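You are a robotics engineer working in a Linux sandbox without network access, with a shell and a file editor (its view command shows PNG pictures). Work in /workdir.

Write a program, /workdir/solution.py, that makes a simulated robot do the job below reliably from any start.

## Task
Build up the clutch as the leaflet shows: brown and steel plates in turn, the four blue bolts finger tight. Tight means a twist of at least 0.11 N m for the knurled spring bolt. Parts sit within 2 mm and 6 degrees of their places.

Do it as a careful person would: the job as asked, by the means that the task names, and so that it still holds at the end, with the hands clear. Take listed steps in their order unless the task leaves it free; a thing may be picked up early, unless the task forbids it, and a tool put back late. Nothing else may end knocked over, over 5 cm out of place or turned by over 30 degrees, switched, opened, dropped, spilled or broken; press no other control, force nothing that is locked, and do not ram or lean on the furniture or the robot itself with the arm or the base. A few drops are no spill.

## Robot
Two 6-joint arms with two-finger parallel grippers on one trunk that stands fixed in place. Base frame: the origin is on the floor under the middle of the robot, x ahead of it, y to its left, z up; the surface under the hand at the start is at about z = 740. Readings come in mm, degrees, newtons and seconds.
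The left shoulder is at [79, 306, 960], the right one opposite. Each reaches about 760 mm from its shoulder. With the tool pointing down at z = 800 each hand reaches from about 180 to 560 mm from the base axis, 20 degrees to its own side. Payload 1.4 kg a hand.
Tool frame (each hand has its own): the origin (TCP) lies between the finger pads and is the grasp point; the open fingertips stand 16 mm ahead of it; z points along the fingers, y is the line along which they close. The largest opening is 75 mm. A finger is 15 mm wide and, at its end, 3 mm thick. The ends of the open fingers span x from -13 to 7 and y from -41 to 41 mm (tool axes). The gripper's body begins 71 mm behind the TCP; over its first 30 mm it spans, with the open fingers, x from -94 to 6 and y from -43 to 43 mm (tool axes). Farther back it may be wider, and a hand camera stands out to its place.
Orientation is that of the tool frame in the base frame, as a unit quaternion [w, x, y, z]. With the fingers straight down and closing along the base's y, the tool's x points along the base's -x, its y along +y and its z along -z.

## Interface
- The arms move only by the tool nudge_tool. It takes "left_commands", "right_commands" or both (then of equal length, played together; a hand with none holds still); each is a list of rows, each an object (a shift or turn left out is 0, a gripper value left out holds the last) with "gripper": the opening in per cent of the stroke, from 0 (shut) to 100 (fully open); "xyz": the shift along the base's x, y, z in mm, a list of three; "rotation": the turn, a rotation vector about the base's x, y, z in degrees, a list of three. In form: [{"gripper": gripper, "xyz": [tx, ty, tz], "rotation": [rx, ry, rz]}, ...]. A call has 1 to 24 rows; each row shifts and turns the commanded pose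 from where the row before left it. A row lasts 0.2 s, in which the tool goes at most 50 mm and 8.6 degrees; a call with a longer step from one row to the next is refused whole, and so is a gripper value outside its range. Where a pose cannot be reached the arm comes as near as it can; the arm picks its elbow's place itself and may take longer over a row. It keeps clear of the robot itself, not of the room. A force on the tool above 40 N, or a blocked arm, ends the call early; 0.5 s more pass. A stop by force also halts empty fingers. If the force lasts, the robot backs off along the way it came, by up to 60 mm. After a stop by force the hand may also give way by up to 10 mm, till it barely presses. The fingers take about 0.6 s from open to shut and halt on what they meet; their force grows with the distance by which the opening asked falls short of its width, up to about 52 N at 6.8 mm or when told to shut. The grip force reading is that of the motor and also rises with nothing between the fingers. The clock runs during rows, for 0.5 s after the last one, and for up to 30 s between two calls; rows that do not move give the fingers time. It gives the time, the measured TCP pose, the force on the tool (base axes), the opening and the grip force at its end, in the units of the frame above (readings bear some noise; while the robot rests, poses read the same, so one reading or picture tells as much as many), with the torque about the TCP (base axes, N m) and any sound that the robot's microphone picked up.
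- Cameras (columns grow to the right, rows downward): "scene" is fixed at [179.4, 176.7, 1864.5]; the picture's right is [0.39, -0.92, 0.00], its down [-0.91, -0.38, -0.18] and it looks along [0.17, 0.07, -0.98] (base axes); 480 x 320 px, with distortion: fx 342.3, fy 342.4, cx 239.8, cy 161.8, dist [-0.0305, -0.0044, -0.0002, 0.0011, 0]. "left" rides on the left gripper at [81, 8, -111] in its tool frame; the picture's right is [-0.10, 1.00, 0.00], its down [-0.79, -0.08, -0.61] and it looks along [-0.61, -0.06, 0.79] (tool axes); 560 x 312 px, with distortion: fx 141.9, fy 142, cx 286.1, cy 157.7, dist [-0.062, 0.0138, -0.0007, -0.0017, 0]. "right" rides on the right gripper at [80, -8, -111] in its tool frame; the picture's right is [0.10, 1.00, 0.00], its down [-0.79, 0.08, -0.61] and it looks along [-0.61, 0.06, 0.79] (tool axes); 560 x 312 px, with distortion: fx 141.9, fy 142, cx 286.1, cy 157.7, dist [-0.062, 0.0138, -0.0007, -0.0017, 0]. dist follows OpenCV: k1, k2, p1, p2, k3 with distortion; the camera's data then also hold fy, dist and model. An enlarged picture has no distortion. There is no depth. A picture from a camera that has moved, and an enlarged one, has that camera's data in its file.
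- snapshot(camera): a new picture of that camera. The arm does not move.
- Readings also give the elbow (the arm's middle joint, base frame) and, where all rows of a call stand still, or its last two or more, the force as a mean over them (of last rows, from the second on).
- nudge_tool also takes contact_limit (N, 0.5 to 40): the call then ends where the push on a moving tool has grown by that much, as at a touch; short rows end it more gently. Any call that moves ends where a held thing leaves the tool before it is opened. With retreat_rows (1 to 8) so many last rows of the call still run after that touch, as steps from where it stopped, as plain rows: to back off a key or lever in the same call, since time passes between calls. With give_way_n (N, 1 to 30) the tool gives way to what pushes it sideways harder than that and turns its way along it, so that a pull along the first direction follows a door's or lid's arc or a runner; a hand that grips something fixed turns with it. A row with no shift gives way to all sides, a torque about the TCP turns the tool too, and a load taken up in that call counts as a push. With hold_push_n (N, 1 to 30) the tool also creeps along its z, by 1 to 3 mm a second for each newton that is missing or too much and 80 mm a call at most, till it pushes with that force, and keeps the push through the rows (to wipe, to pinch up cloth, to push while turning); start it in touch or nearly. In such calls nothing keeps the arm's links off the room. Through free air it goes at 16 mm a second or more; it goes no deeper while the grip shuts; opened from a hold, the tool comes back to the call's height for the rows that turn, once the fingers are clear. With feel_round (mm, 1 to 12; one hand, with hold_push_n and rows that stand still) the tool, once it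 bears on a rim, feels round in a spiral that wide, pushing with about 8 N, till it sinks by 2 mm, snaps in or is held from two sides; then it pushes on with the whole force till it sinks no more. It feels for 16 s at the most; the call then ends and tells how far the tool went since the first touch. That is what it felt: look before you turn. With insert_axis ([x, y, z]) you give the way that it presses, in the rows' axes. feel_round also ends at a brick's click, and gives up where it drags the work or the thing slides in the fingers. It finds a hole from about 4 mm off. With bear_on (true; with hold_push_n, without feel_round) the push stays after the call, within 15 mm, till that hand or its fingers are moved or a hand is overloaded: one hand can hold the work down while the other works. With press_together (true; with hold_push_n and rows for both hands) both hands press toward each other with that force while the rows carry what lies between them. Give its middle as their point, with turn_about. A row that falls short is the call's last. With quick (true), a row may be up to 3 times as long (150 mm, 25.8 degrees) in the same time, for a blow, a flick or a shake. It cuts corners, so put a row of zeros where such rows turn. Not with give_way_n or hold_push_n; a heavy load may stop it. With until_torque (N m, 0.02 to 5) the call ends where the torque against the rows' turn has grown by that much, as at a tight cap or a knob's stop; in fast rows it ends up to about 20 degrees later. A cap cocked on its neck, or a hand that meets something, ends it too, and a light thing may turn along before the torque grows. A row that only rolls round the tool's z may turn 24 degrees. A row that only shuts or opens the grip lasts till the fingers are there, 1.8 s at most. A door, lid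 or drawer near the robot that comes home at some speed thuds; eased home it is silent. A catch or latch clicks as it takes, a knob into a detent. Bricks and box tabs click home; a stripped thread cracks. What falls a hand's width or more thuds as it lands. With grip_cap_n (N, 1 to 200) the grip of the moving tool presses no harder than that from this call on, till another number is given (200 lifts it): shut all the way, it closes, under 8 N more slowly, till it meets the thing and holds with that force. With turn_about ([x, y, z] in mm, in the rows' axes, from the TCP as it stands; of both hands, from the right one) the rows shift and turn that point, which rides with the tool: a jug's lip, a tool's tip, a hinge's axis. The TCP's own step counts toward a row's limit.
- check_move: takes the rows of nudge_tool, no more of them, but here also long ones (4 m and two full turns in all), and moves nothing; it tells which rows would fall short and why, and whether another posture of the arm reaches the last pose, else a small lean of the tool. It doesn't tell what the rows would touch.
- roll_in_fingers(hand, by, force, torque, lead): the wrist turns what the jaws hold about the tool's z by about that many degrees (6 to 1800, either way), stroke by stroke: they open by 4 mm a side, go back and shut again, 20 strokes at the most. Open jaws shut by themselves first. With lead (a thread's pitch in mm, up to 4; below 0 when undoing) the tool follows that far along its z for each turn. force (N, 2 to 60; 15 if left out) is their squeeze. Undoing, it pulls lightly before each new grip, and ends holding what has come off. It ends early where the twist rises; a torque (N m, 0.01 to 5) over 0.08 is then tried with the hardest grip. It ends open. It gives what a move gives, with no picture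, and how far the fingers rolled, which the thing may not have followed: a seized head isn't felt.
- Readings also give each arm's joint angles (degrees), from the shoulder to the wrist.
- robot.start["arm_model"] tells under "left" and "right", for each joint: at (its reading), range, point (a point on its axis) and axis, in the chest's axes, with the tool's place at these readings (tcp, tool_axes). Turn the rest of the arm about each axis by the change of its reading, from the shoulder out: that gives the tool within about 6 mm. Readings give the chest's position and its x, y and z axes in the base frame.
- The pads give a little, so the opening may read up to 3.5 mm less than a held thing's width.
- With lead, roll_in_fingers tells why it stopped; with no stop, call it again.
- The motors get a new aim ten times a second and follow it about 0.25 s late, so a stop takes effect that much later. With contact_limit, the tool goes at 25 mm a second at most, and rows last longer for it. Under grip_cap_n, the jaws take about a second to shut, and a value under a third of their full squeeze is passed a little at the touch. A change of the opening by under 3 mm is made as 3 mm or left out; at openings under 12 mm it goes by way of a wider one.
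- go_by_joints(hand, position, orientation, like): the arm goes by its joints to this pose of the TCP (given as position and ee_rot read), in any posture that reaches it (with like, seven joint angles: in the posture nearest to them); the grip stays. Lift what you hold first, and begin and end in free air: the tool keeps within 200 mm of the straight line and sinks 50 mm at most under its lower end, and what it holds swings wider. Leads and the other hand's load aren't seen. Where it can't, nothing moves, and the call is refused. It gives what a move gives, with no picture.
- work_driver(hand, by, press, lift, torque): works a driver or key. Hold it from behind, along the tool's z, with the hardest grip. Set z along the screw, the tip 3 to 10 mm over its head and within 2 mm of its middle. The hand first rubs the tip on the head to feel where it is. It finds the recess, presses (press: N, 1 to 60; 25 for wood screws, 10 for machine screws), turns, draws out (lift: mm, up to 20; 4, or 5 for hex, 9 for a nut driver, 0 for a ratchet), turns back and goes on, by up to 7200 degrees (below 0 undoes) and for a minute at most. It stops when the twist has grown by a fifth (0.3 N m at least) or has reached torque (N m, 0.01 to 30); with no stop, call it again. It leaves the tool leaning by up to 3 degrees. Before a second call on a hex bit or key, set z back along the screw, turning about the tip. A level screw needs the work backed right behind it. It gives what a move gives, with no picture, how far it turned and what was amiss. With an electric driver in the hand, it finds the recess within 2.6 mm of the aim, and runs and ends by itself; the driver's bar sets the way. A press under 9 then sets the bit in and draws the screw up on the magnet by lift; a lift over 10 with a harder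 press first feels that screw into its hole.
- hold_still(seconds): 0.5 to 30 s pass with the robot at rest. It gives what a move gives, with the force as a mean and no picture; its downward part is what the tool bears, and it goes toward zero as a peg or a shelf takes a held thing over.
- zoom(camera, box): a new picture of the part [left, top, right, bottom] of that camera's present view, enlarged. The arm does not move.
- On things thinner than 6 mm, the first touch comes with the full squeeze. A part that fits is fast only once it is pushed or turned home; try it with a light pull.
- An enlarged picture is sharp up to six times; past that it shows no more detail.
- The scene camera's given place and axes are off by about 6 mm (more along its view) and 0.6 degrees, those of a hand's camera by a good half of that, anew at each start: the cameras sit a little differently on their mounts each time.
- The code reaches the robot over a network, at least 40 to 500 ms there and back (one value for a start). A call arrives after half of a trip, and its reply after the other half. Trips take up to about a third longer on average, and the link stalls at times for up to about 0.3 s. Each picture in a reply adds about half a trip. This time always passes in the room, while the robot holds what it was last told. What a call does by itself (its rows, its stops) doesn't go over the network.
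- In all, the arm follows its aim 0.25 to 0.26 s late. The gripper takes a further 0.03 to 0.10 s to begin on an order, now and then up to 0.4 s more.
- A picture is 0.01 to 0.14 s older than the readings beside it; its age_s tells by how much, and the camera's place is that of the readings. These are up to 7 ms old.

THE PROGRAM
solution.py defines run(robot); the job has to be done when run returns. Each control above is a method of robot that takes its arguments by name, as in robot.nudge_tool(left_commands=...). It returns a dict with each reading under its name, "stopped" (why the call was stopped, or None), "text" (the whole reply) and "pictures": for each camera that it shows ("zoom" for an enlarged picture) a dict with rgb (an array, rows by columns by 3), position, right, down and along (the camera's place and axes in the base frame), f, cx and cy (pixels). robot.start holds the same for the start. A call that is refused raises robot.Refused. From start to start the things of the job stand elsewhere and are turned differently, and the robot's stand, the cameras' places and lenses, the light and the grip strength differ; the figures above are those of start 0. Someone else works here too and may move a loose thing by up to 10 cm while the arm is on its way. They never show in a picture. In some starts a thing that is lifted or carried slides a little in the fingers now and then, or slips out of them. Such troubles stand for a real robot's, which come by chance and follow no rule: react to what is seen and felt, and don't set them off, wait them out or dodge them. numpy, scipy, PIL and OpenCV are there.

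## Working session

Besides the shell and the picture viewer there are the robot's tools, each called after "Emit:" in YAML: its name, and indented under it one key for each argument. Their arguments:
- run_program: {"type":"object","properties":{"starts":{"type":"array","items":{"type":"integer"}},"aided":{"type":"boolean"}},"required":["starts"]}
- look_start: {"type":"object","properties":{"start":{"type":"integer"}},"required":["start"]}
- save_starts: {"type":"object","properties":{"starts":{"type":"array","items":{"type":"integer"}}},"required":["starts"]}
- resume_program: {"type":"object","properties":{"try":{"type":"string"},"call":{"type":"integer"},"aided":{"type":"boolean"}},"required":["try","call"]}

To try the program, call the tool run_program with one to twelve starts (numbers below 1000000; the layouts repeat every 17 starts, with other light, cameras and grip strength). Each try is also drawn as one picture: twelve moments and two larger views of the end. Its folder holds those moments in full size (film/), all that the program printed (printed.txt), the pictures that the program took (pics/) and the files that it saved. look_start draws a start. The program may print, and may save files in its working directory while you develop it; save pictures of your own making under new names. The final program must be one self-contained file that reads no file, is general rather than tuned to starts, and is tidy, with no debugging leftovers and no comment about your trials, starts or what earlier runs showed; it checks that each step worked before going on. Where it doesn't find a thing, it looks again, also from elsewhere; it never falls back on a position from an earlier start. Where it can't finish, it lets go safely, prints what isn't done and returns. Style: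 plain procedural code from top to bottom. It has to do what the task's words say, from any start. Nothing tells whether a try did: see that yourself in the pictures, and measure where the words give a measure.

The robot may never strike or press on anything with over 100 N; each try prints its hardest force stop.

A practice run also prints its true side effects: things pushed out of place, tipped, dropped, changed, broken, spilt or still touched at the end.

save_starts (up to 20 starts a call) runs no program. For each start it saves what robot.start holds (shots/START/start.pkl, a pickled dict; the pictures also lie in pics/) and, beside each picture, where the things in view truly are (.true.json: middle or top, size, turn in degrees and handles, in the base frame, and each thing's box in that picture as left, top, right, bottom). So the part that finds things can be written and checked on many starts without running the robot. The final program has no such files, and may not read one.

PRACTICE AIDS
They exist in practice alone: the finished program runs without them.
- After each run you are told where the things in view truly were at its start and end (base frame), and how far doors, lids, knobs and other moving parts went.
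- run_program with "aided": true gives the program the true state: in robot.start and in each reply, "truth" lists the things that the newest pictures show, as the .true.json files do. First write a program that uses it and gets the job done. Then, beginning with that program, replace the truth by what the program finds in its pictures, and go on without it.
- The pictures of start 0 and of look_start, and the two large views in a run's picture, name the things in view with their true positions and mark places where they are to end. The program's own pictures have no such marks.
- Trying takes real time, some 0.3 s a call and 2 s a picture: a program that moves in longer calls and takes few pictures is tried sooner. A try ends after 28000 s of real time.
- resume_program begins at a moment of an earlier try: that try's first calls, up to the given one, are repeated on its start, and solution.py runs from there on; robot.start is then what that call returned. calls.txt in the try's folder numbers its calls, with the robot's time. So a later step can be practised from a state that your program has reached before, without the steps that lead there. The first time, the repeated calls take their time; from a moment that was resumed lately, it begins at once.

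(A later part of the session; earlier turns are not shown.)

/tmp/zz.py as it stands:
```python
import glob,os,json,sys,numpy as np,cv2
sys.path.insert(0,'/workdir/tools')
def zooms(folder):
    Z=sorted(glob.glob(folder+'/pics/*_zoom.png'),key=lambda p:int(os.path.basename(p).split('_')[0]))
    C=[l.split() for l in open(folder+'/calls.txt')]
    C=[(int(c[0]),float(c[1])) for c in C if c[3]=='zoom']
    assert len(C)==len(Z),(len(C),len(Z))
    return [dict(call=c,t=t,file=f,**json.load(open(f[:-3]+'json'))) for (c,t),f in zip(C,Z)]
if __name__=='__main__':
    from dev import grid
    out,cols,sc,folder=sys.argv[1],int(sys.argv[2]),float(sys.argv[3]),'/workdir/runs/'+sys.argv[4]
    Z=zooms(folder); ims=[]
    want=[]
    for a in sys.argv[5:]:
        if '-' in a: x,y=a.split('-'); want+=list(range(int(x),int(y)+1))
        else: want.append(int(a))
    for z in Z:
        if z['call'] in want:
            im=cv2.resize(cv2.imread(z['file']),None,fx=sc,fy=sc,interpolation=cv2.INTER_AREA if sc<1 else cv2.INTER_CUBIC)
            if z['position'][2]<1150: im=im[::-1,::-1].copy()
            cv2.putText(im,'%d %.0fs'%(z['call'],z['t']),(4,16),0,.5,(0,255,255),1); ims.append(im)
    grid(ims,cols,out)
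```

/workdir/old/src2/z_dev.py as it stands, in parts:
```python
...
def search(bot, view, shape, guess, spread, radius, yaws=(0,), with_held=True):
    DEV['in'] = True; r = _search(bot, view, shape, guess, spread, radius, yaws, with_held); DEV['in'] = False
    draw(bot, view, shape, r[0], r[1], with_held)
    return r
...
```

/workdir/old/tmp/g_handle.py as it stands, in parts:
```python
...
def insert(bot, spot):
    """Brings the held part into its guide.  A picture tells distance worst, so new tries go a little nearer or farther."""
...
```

View /tmp/a.png

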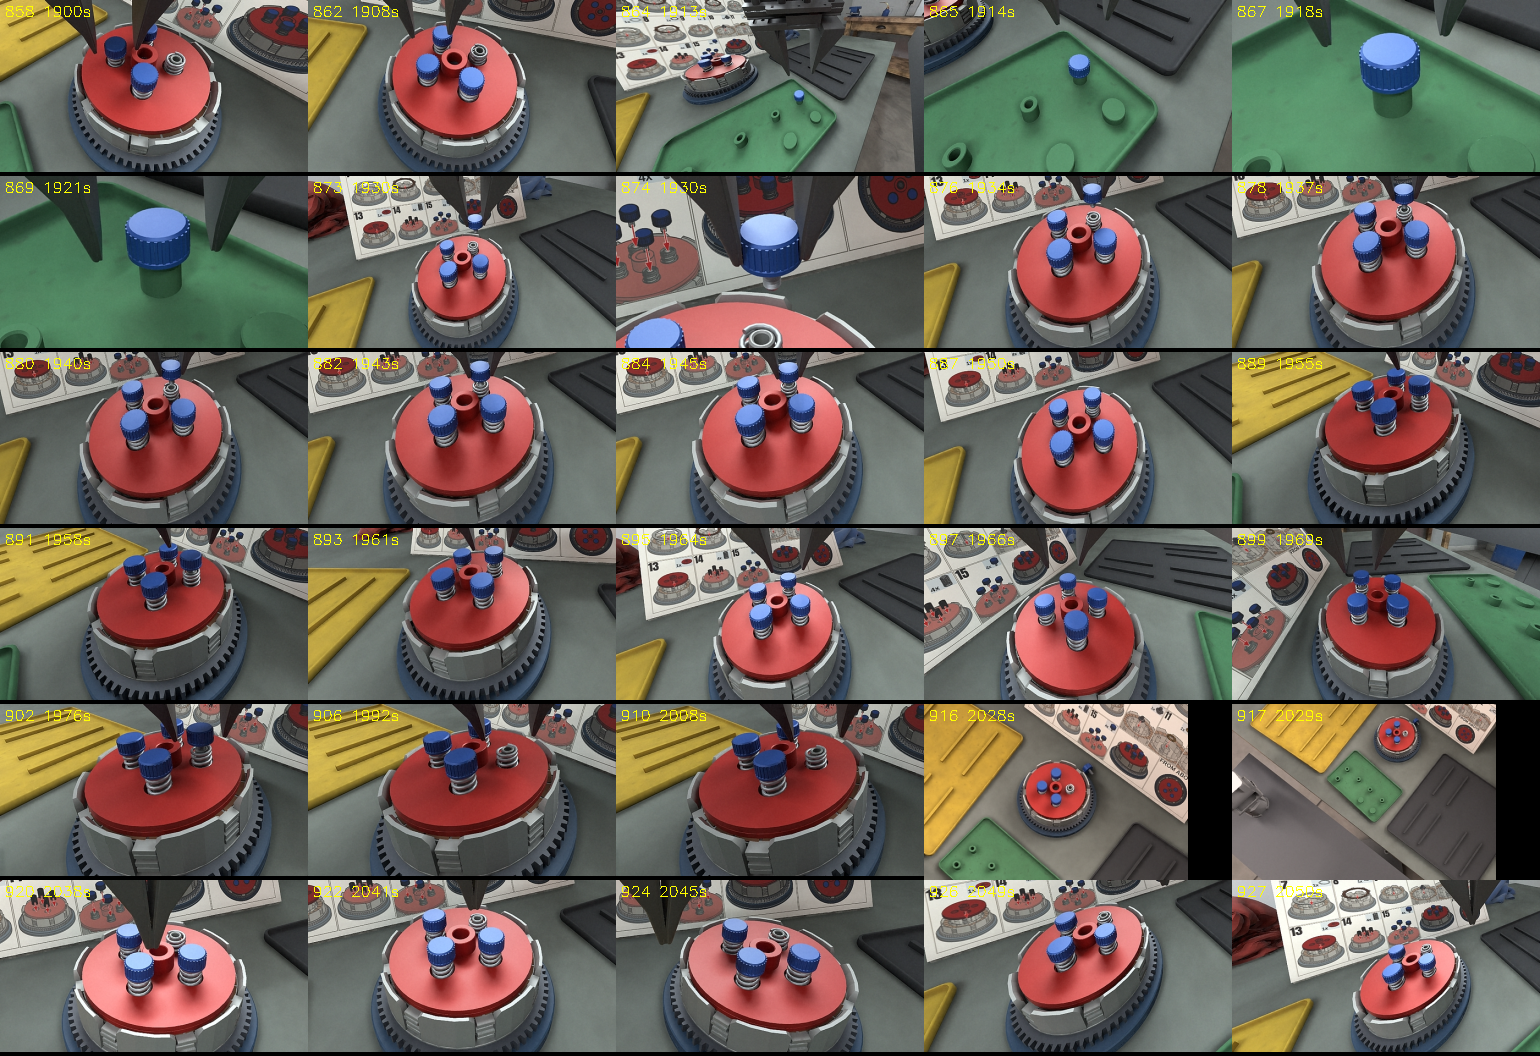

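View /tmp/b.png

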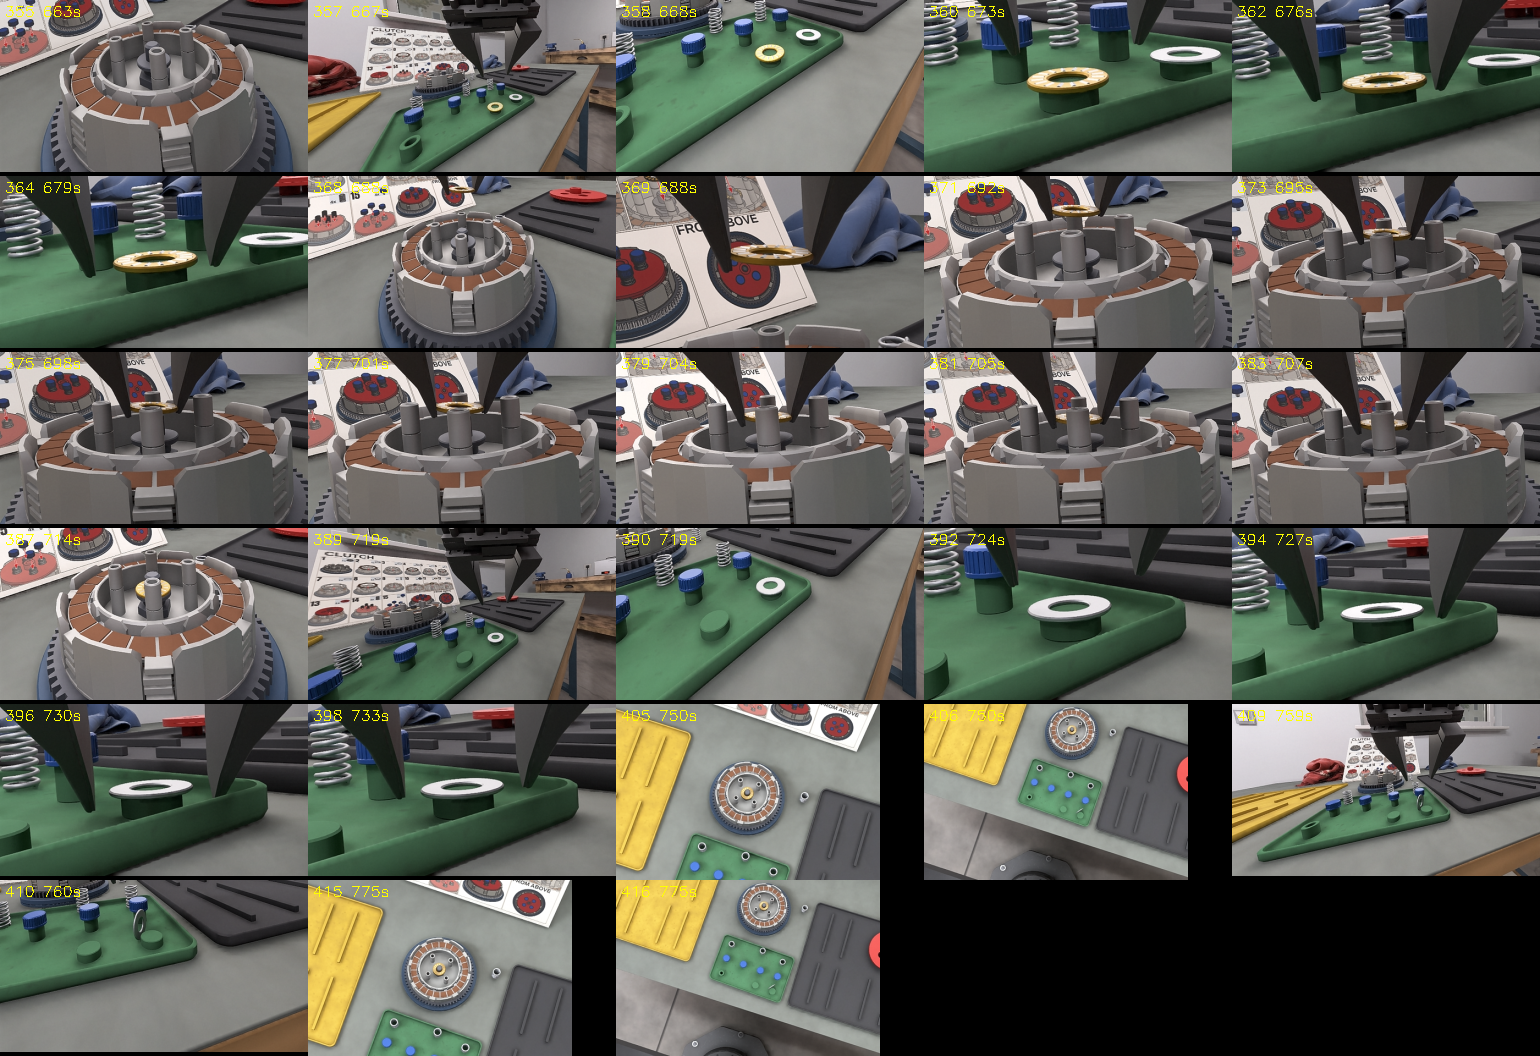

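```bash
cd /workdir && python3 - <<'E'
import sys; sys.path.insert(0,'/tmp')
from zz import *
for run,lo in (('041_start866',416),('041_start853',927)):
    Z=zooms('/workdir/runs/'+run); calls={z['call'] for z in Z}
    L=[z for z in Z if z['call']>lo and z['position'][2]<1150 and (z['call']-2 not in calls or z['call']-1 not in calls) and (z['call']+2 not in calls or z['call']+1 not in calls) and not (z['call']-1 in calls and z['call']+1 in calls) and z['position'][2]<935]
    print(run,' '.join('%d'%z['call'] for z in L))
    open('/tmp/'+run+'.calls','w').write(' '.join('%d'%z['call'] for z in L if (z['f']>330 or run[-1]=='3')))
    for z in L:
        if z['f']>330 or run[-1]=='3': print(z['call'],round(z['t']),np.round(z['position']).astype(int).tolist(),round(z['f']),end=' | ')
    print()
E
python3 /tmp/zz.py /tmp/b.png 7 0.42 041_start866 $(cat /tmp/041_start866.calls); python3 /tmp/zz.py /tmp/a.png 7 0.42 041_start853 $(cat /tmp/041_start853.calls | cut -d' ' -f1-21) $(cat /tmp/041_start853.calls | xargs -n1 | tail -21)
```

```text
041_start866 675 677 678 680 681 986 987 989 990 993 994 1297 1299 1300 1302 1303 1306 1308 1309 1610 1611 1613 1614 1616 1618 1619 1645 1646 1648 1650 1652 1661 1662 1664 1666 1668 1670 1672 1674 1676 1678 1680 1689 1690 1693 1695 1697 1699 1708 1709 1711 1712 1714 1716 1718 1727 1729 1730 1735 1736 1742 1744 1745 1751 1752 1757 1758
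681 1202 [554, 77, 854] 347 | 987 1711 [465, 19, 930] 479 | 990 1718 [409, 59, 901] 424 | 993 1726 [459, 42, 862] 832 | 994 1727 [459, 42, 862] 832 | 1300 2164 [465, 18, 930] 485 | 1303 2170 [399, 61, 899] 424 | 1306 2177 [459, 16, 880] 832 | 1308 2179 [459, 16, 880] 832 | 1309 2180 [459, 16, 880] 832 | 1611 2612 [465, 21, 928] 485 | 1614 2620 [399, 62, 897] 414 | 1616 2625 [389, 76, 812] 839 | 1618 2627 [389, 76, 812] 838 | 1619 2627 [389, 76, 812] 838 | 1648 2678 [338, 46, 793] 832 | 1650 2681 [339, 49, 786] 841 | 1652 2684 [340, 44, 782] 839 | 1664 2713 [300, -66, 797] 836 | 1666 2716 [295, -65, 782] 835 | 1668 2719 [301, -69, 778] 842 | 1670 2721 [302, -69, 778] 834 | 1672 2724 [294, -62, 790] 834 | 1674 2727 [299, -65, 788] 839 | 1676 2731 [300, -66, 785] 834 | 1678 2734 [299, -65, 784] 842 | 1680 2737 [299, -66, 782] 841 | 1693 2770 [306, -8, 792] 839 | 1695 2773 [309, -8, 781] 834 | 1697 2776 [310, -6, 783] 834 | 1699 2779 [310, -7, 780] 841 | 1709 2804 [362, 44, 891] 344 | 1712 2813 [336, 5, 880] 342 | 1714 2819 [359, 25, 846] 834 | 1716 2822 [359, 25, 843] 841 | 1718 2825 [359, 26, 840] 841 | 1730 2855 [462, -147, 915] 403 | 1736 2877 [313, -57, 873] 340 | 1745 2905 [497, -125, 912] 362 | 1752 2932 [320, -46, 881] 337 | 1758 2955 [350, -13, 905] 351 | 
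041_start853 938 939 1117 1118 1120 1121 1191 1192 1360 1361 1444 1445 1530 1531 1621 1622 1625 1627 1628 1630 1632 1633 1635
938 2078 [455, 159, 911] 165 | 939 2079 [455, 159, 911] 316 | 1117 2387 [473, 176, 872] 165 | 1118 2388 [473, 176, 872] 314 | 1120 2394 [454, 235, 932] 222 | 1121 2394 [454, 235, 932] 335 | 1191 2490 [474, 176, 872] 166 | 1192 2490 [474, 176, 872] 312 | 1360 2802 [458, 166, 913] 166 | 1361 2802 [458, 166, 913] 313 | 1444 2968 [472, 179, 874] 166 | 1445 2969 [472, 179, 874] 316 | 1530 3148 [335, 252, 868] 528 | 1531 3149 [335, 252, 868] 274 | 1621 3362 [360, -20, 859] 544 | 1622 3363 [360, -20, 859] 284 | 1625 3374 [344, -1, 827] 826 | 1627 3376 [344, 0, 827] 828 | 1628 3376 [344, 0, 827] 559 | 1630 3379 [337, 4, 822] 828 | 1632 3381 [338, 4, 822] 828 | 1633 3382 [338, 4, 822] 568 | 1635 3385 [337, 3, 816] 828 | 
```

View /tmp/b.png

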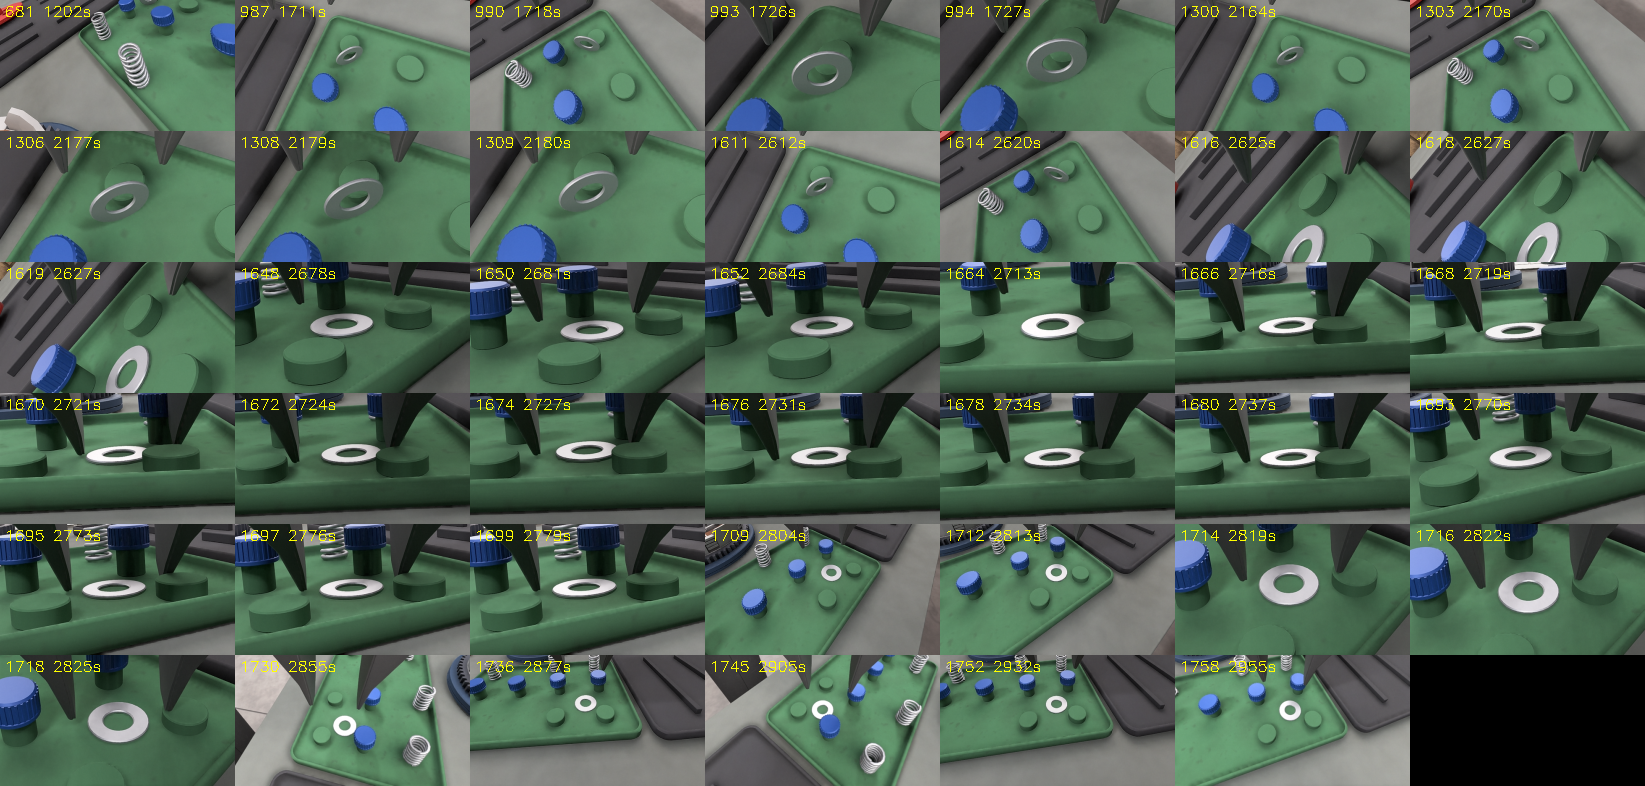

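View /tmp/a.png

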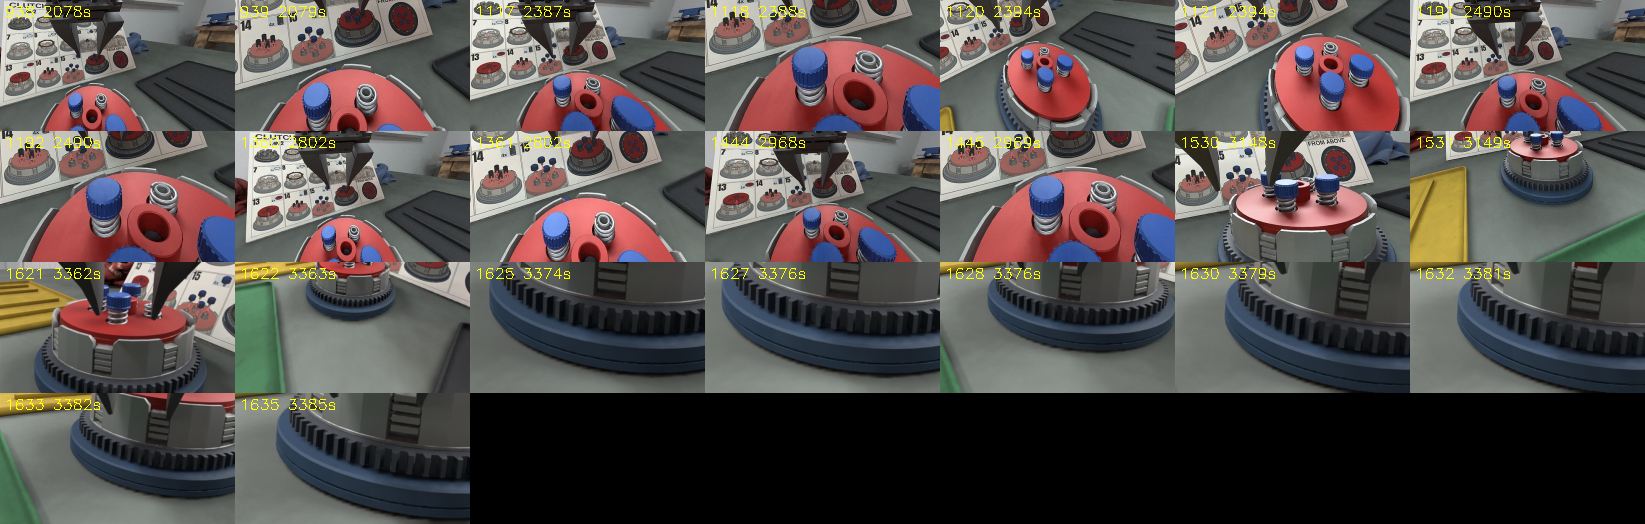

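```bash
cd /workdir && python3 /tmp/zz.py /tmp/b.png 2 1.3 041_start866 364 394 396 398; python3 /tmp/zz.py /tmp/a.png 2 1.3 041_start853 884 887 889 899 902 906; python3 - <<'E'
import sys; sys.path.insert(0,'/tmp')
from zz import *
for run,lo,hi in (('041_start866',360,398),('041_start853',880,910)):
    for z in zooms('/workdir/runs/'+run):
        if lo<=z['call']<=hi: print(z['call'],z['t'],np.round(z['position'],1),np.round(z['along'],2),round(z['f']))
E
```

```text
360 673.0 [296.3  65.9 788.5] [ 0.85 -0.53 -0.07] 832
362 675.8 [300.5  66.5 778.4] [ 0.85 -0.51 -0.1 ] 835
364 679.1 [299.2  64.7 778.7] [ 0.85 -0.51 -0.09] 835
368 687.8 [524.1 114.4 865.5] [ 0.78 -0.61 -0.09] 264
369 688.4 [524.1 114.5 865.4] [ 0.78 -0.61 -0.09] 842
371 691.6 [525.4 114.4 834.9] [ 0.78 -0.62 -0.08] 491
373 694.9 [524.8 115.  825.9] [ 0.78 -0.62 -0.09] 490
375 698.0 [526.6 114.7 826.7] [ 0.78 -0.62 -0.09] 487
377 701.4 [525.8 116.  827.2] [ 0.78 -0.62 -0.09] 488
379 703.6 [528.1 114.2 819.9] [ 0.78 -0.62 -0.07] 481
381 705.4 [528.2 114.3 820. ] [ 0.78 -0.62 -0.07] 478
383 707.3 [527.5 114.2 818.8] [ 0.78 -0.62 -0.08] 482
387 713.6 [528.3 117.1 862. ] [ 0.78 -0.62 -0.08] 361
389 718.6 [311.9  31.6 834.3] [ 0.74 -0.66 -0.09] 166
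390 719.4 [311.9  31.6 834.2] [ 0.74 -0.66 -0.09] 297
392 723.8 [311.   31.  789.9] [ 0.75 -0.66 -0.09] 833
394 726.6 [312.1  36.3 778.2] [ 0.74 -0.66 -0.09] 835
396 729.7 [310.8  34.3 776.5] [ 0.74 -0.66 -0.09] 842
398 733.0 [311.1  34.  779.8] [ 0.74 -0.66 -0.09] 834
880 1940.3 [412.7 162.3 913.7] [ 0.77 -0.34 -0.54] 274
882 1942.7 [412.6 162.9 907. ] [ 0.77 -0.34 -0.54] 280
884 1944.7 [413.1 162.8 904. ] [ 0.77 -0.34 -0.54] 278
887 1949.5 [416.5 160.7 952.5] [ 0.77 -0.35 -0.54] 268
889 1954.7 [418.   30.2 902.2] [ 0.72  0.6  -0.36] 300
891 1958.2 [423.9  29.6 897.4] [ 0.7   0.62 -0.36] 292
893 1960.8 [392.9  97.9 900.5] [ 0.9   0.13 -0.42] 257
895 1963.5 [406.9 171.4 903.5] [ 0.81 -0.4  -0.42] 219
897 1966.2 [461.3 225.8 903.7] [ 0.46 -0.8  -0.39] 226
899 1968.8 [532.6 243.6 897.1] [-0.06 -0.92 -0.38] 218
902 1976.5 [421.9  29.7 881.8] [ 0.7   0.61 -0.37] 350
906 1991.9 [423.1  27.7 881.8] [ 0.7   0.62 -0.36] 353
910 2007.8 [422.4  29.4 882.3] [ 0.7   0.61 -0.37] 350
```

View /tmp/b.png

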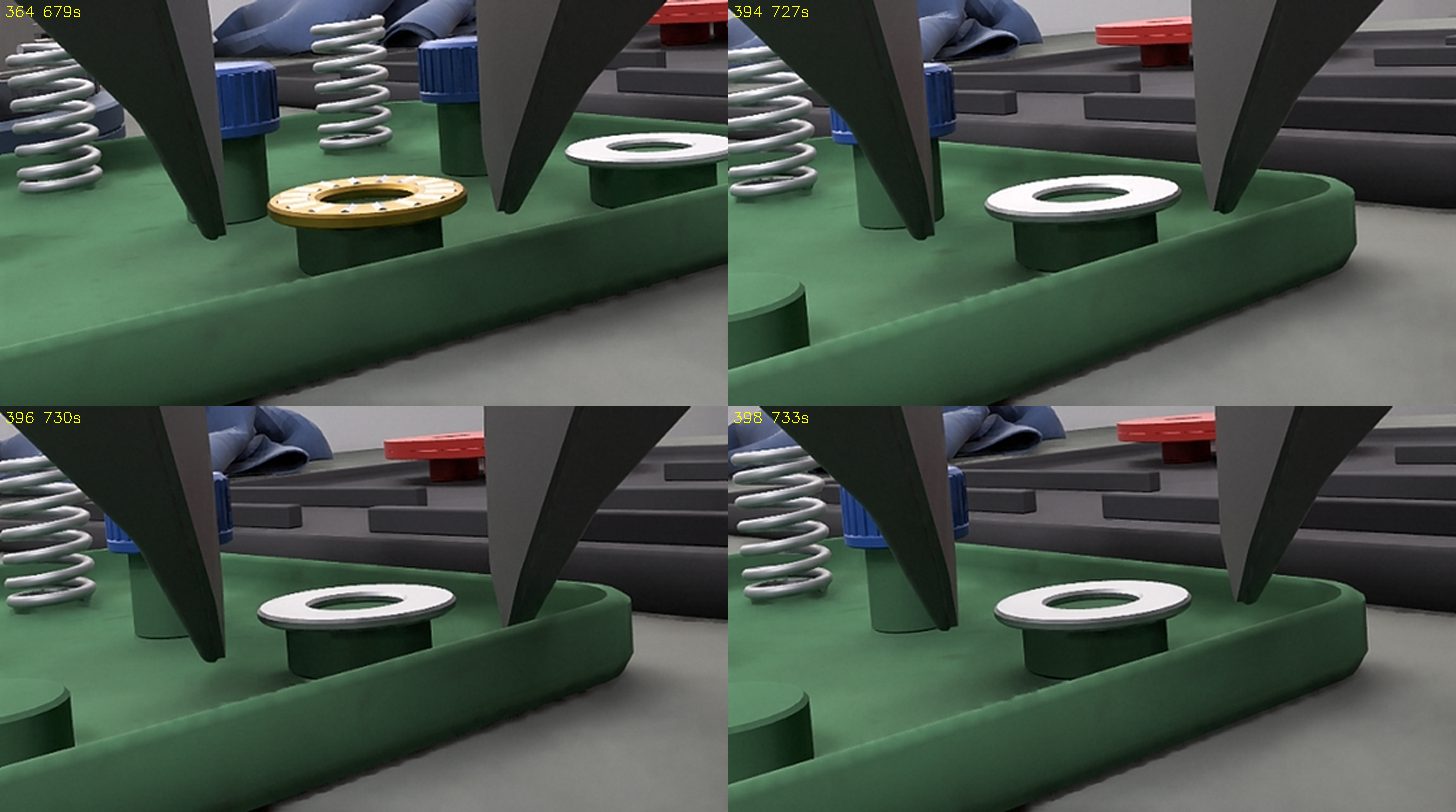

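View /tmp/a.png

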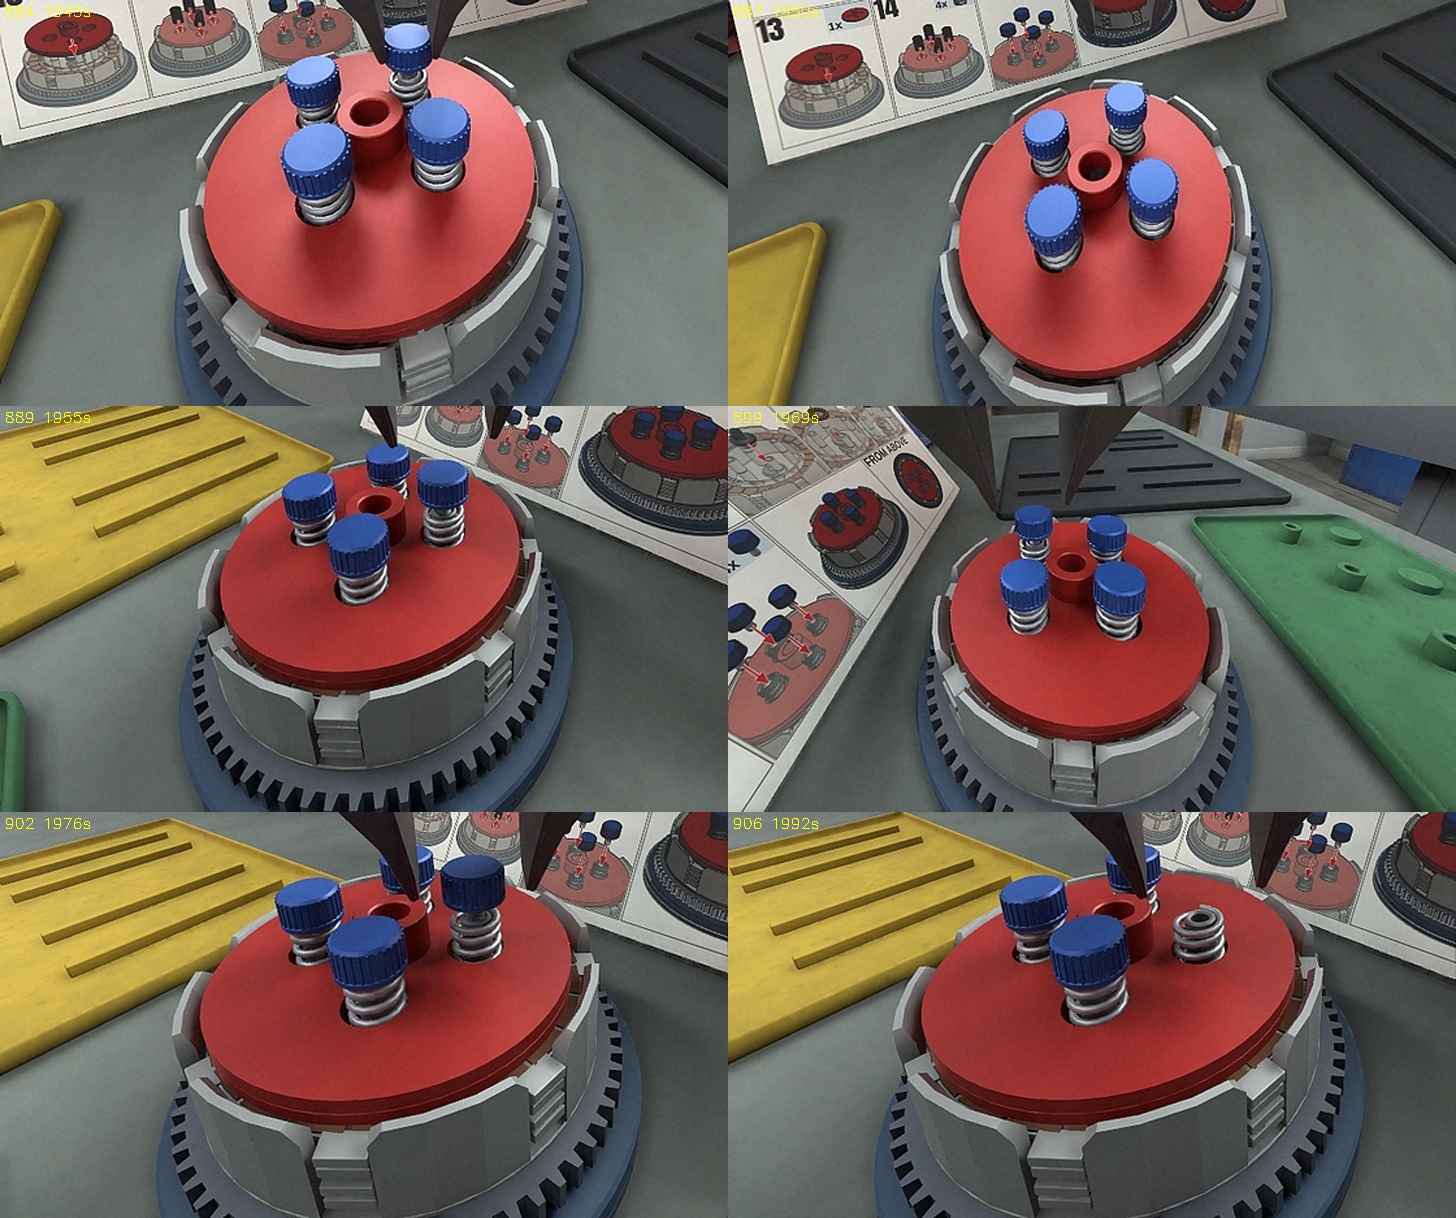

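```bash
cd /workdir && cat src/z_dev.py; python3 - <<'E'
import glob,re
for f in sorted(glob.glob('/workdir/runs/03[45]_start*/log.txt')):
    L=open(f).read().split('\n'); cur=None
    for i,l in enumerate(L):
        m=re.search(r'plan (left|right) (\w+)',l)
        if m: cur=m.group(2)
        if re.search(r'\bgrip \d',l) and cur in('needle','washer'):
            st=[x for x in L[:i] if 'steer' in x][-1]; h=[x for x in L[i:i+14] if ' held ' in x][:1]
            print(f[14:26],cur[:4],re.search(r'above \S+',st).group(0),'|',l.split('grip')[1][:12],'|',h[0].split('held')[1] if h else None)
E
```

```text
# ---- development hooks (not part of the final program)
import time, pickle, traceback
DEV = {'n': 0, 't0': time.time(), 'calls': 0, 't': 0.0}
def say(*a):
    print('[%4d c%d]' % (DEV['t'], DEV['calls']), *[np.round(x, 2).tolist() if isinstance(x, (np.ndarray, float)) else x for x in a], file=open('log.txt', 'a'))
def draw(view, shape, T, share, label):
    if 'im' not in view['slopes']: view['slopes']['im'] = [cv2.resize(np.clip(view['image'], 0, 255).astype(np.uint8)[:, :, ::-1], None, fx=1.5, fy=1.5, interpolation=cv2.INTER_CUBIC), 0]
    im = view['slopes']['im']; E, px, n = edges_in_view(view, T, visible(view, shape, T))
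    if len(E):
        off, st = match_edges(view, px, n, E[:, 6:], 2)
        for u, o, s in zip(px, off, st):
            cv2.circle(im[0], tuple(np.round(((u + .5) * 1.5 - .5) * 8).astype(int)), 6, (0, 255, 0) if s > 0 and abs(o) < 1 else (0, 0, 255), -1, cv2.LINE_AA, 3)
    im[1] += 1
    cv2.putText(im[0], '%s %.2f' % (label, share), (4, 18 * im[1]), 0, .5, (0, 255, 255), 1)
    cv2.imwrite('v%04d.jpg' % DEV['calls'], im[0], [1, 80])
_enlarged = enlarged
def enlarged(bot, camera, low, high):
    v = _enlarged(bot, camera, low, high); h = bot['held'].get(camera); DEV['n'] += 1
    pickle.dump(dict(n=DEV['n'], call=DEV['calls'], hand=camera, camera=v['camera'], pose=bot['pose'][camera], mount=bot['mount'][camera], opening=bot['opening'].get(camera, 0), shift=bot['shift'][camera],
                     places={k: bot['places'][k] for k in ('basket', 'green tray')}, solids=bot['solids'], held=h and {k: h[k] for k in h if k != 'part'}, name=h and h['part']['name'], step=len(STEPS) - len(bot['steps'])), open('views.pkl', 'ab'))
    return v
class Spy:
    def __init__(self, robot): self.r = robot; self.start = robot.start; self.Refused = robot.Refused
    def __getattr__(self, k):
        f = getattr(self.r, k)
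        def g(**a):
            if time.time() - DEV['t0'] > DEV.get('limit', 10800): raise TimeoutError('dev limit')
            DEV['calls'] += 1; r = f(**a); DEV['t'] = r.get('t', DEV['t'])
            if r.get('stopped'): say('STOP', r['stopped'], r.get('left_wrist_force'), r.get('right_wrist_force'))
            for l in r.get('text', '').split('\n'):
                if 'sound' in l or 'short' in l: say('TEXT', l[:200])
            return r
        return g
_connect = connect
def connect(robot):
    pickle.dump(robot.start['pictures'], open('lens.pkl', 'wb')); return _connect(Spy(robot))
def true_things(bot, camera='left'):
    t = bot['robot'].snapshot(camera=camera).get('truth') or []; return t['things'] if isinstance(t, dict) else t
WORD = {'pressure plate': 'red pres', 'push rod': 'rod', 'needle bearing': 'bearing', 'spring': 'clutch spring', 'brown plate': 'brown', 'steel plate': 'steel'}
def keep(bot):
    pickle.dump({k: v for k, v in bot.items() if k not in ('robot', 'reply', 'held', 'lens', 'first scene')}, open('bot%d.pkl' % DEV['calls'], 'wb'))
def done_hook(bot, name, spot):
    t = true_things(bot) if 'truth' in bot['robot'].start else []; b = [x for x in t if 'basket' in x['name']]
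    if b:
        c = b[0]['centre']; t = [x for x in t if WORD.get(name, name) in x['name'] and np.hypot(x['centre'][0] - c[0], x['centre'][1] - c[1]) < 70]
        say('TRUE', name, c[:2], b[0]['yaw'], [(x['centre'][0] - c[0], x['centre'][1] - c[1], x['foot_top_z'], x['tilt']) for x in t])
    say('DONE', len(STEPS) - len(bot['steps']), name, 'real %d cpu %d' % (time.time() - DEV['t0'], time.process_time())); keep(bot)
def trouble_hook(bot, name, trouble):
    say('TROUBLE', name, type(trouble).__name__, trouble)
    if not isinstance(trouble, RuntimeError): say(traceback.format_exc())
    keep(bot)
    if bot['loose'] is not None and 'truth' in bot['robot'].start:
        say('LOOSE', name, bot['loose'], [(x['centre'], x['foot_top_z'], x['tilt']) for x in true_things(bot) if WORD.get(name, name) in x['name'] and 'tray' not in x['name']])
ERRORS = lambda robot: (RuntimeError, ValueError, cv2.error, robot.Refused)
def resume(robot, path):
    bot = pickle.load(open(path, 'rb')); bot['robot'] = Spy(robot); bot['lens'] = bot.get('lens') or pickle.load(open(path.rsplit('/', 1)[0] + '/lens.pkl', 'rb')); bot['held'] = dict.fromkeys(SIDE)
    take_reading(bot, bot['robot'].hold_still(seconds=0.5)); return bot
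_run = run
def run(robot):
    try: _run(robot)
    except TimeoutError: say('LIMIT')
    except Exception: say('CRASH', traceback.format_exc()); raise
034_start102 need above -0.33 |  24.6 52.3 [ |  0.84 [0.38, -0.17, 0.43, 1.15, -2.18, -0.0] 24.6
034_start102 wash above -0.29 |  24.5 51.9 [ |  0.75 [0.28, -0.62, -0.18, -1.46, 1.91, -0.0] 24.5
034_start103 need above 0.16 |  24.5 55.2 [ |  0.76 [0.06, -0.21, 0.51, 2.5, -1.7, -0.01] 24.5
034_start103 wash above -1.32 |  0.0 42.0 [- | None
034_start103 wash above 3.19 |  0.0 42.5 [0 | None
034_start104 need above 0.82 |  24.6 59.5 [ |  0.87 [-0.1, -0.02, 0.64, -2.34, 0.87, 0.0] 24.6
034_start104 wash above 0.29 |  24.4 60.2 [ |  0.88 [0.29, -0.17, 0.39, 2.05, -1.59, 0.0] 24.4
034_start105 need above 0.38 |  24.7 53.7 [ |  0.8 [0.51, -0.61, 0.31, 1.41, -2.51, 0.0] 24.7
034_start105 wash above 0.15 |  24.7 53.6 [ |  0.79 [0.23, -0.62, -0.15, 0.52, -1.62, 0.0] 24.7
034_start106 need above 0.31 |  24.3 54.2 [ |  0.77 [-0.13, 0.01, 0.62, 2.44, -1.73, -0.0] 24.3
034_start106 wash above 1.7 |  24.4 54.2 [ |  0.93 [-0.02, -0.15, 0.89, -3.52, 2.5, -0.0] 24.4
034_start107 need above -0.96 |  24.6 54.9 [ |  0.78 [0.07, -0.21, 0.45, 1.26, -2.83, -0.0] 24.6
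034_start107 wash above -0.91 |  24.6 55.1 [ |  0.74 [-0.03, -0.57, 0.86, -1.59, -0.24, -0.0] 24.6
034_start109 need above 0.93 |  23.9 59.0 [ |  0.8 [0.91, -0.04, 1.36, 8.3, -3.29, -0.01] 23.9
034_start109 wash above -0.27 |  24.4 58.9 [ |  0.75 [0.88, -0.42, 0.33, -1.93, 0.25, -0.0] 24.4
034_start111 need above -0.24 |  24.1 52.9 [ |  0.8 [0.04, -0.05, 1.26, 5.07, -3.1, -0.0] 24.1
034_start111 wash above -0.8 |  24.5 52.8 [ |  0.91 [0.21, -0.12, 0.95, 3.88, -1.77, 0.0] 24.5
034_start112 need above 0.94 |  24.9 49.8 [ |  0.8 [0.05, -0.56, 0.1, -0.45, -1.97, -0.0] 24.9
034_start112 wash above 0.66 |  24.4 50.3 [ |  0.81 [-0.13, -0.11, 0.61, -0.83, 0.42, 0.0] 24.4
034_start116 need above 0.71 |  24.4 59.8 [ |  0.95 [-0.15, 0.08, 0.64, 1.36, -2.13, 0.0] 24.4
034_start116 wash above -0.9 |  24.0 60.2 [ |  0.91 [0.22, -0.26, 1.96, 7.53, -6.08, 0.0] 24.0
034_start116 wash above -1.13 |  24.0 60.0 [ |  0.97 [-0.03, 0.02, 0.47, 5.85, -3.41, 0.0] 24.0
034_start117 need above -0.47 |  24.1 51.1 [ |  0.9 [0.04, 0.08, 1.4, 5.79, -4.08, 0.0] 24.1
034_start117 wash above 0.51 |  24.4 50.9 [ |  0.89 [0.48, -0.33, 0.27, 2.12, -1.3, -0.0] 24.4
034_start118 need above 1.69 |  24.3 56.0 [ |  0.97 [-0.01, -0.01, 0.58, 2.22, -1.97, 0.0] 24.3
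034_start118 wash above 0.72 |  24.2 55.9 [ |  0.92 [0.21, -0.24, 1.33, -5.27, 4.21, 0.0] 24.2
035_start341 need above 0.21 |  24.3 54.8 [ |  0.81 [0.2, -1.02, 1.18, -0.84, -8.46, -0.0] 24.3
035_start341 wash above 0.08 |  24.3 54.4 [ |  0.75 [0.12, -0.62, -0.05, 1.71, -1.97, 0.0] 24.3
035_start342 need above 1.08 |  24.3 60.1 [ |  0.87 [-0.38, -0.09, 0.31, 0.85, -1.59, -0.0] 24.3
035_start342 wash above -0.13 |  24.3 59.9 [ |  0.94 [0.16, -0.38, 0.24, 1.39, -1.05, 0.0] 24.3
035_start344 need above -0.69 |  24.3 53.6 [ |  0.98 [-0.07, -0.14, 0.29, -2.56, -0.03, 0.0] 24.3
035_start344 wash above 0.14 |  24.5 53.0 [ |  0.98 [-0.03, -0.08, -0.0, -0.01, 0.01, -0.0] 24.5
035_start345 need above 0.4 |  24.5 55.1 [ |  0.74 [0.06, -0.47, 0.67, -2.08, 2.72, -0.0] 24.5
035_start345 wash above 0.22 |  24.2 55.0 [ |  0.74 [0.36, -0.82, 0.56, -1.64, 4.44, 0.0] 24.2
035_start347 need above 0.58 |  24.1 59.2 [ |  0.85 [0.75, -0.16, 0.62, 6.25, -5.26, 0.0] 24.1
035_start347 wash above -0.03 |  23.8 58.7 [ |  0.82 [0.43, -0.2, 1.67, 7.54, -7.5, -0.02] 23.8
035_start349 need above -0.36 |  24.5 52.9 [ |  0.93 [0.21, -0.34, 1.08, -4.34, 1.21, -0.0] 24.5
035_start349 wash above -0.7 |  24.2 52.9 [ |  0.72 [0.2, -0.27, 0.45, -2.46, 1.59, 0.0] 24.2
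035_start350 need above -0.05 |  24.4 49.7 [ |  0.8 [0.09, -0.19, 0.16, -0.15, -0.16, 0.0] 24.4
035_start350 wash above 0.66 |  24.4 50.0 [ |  0.76 [0.19, -0.15, -0.08, -0.75, -1.68, -0.0] 24.4
035_start352 need above 0.02 |  24.5 56.3 [ |  0.78 [0.3, -0.47, 0.37, 0.92, -2.07, -0.0] 24.5
035_start352 wash above -0.37 |  24.1 57.2 [ |  0.72 [0.55, -0.61, 1.33, 3.63, -5.95, 0.0] 23.8
035_start353 need above 0.03 |  24.5 52.6 [ |  0.79 [0.45, -0.85, 0.74, -3.71, 3.21, 0.0] 24.5
035_start353 wash above -0.62 |  24.2 53.4 [ |  0.79 [0.74, -0.49, 2.39, 5.29, -6.96, -0.0] 24.0
035_start354 need above 0.57 |  24.8 60.1 [ |  0.99 [0.02, 0.03, -0.04, -0.42, -0.31, 0.0] 24.8
035_start354 wash above -0.69 |  24.5 59.8 [ |  1.0 [0.09, -0.12, 0.46, -0.94, 1.3, 0.0] 24.5
035_start355 need above 0.31 |  24.4 50.6 [ |  0.95 [-0.11, 0.07, 0.52, -1.68, 0.4, 0.0] 24.4
035_start355 wash above -0.02 |  24.4 50.9 [ |  0.94 [0.17, -0.19, -0.16, 0.06, -0.01, -0.0] 24.4
035_start356 need above -0.2 |  24.4 56.1 [ |  0.97 [-0.17, 0.09, 0.45, 2.7, -2.32, 0.0] 24.4
035_start356 wash above 0.2 |  24.6 56.2 [ |  0.98 [0.03, -0.03, 0.73, 2.68, -2.56, -0.0] 24.6
```

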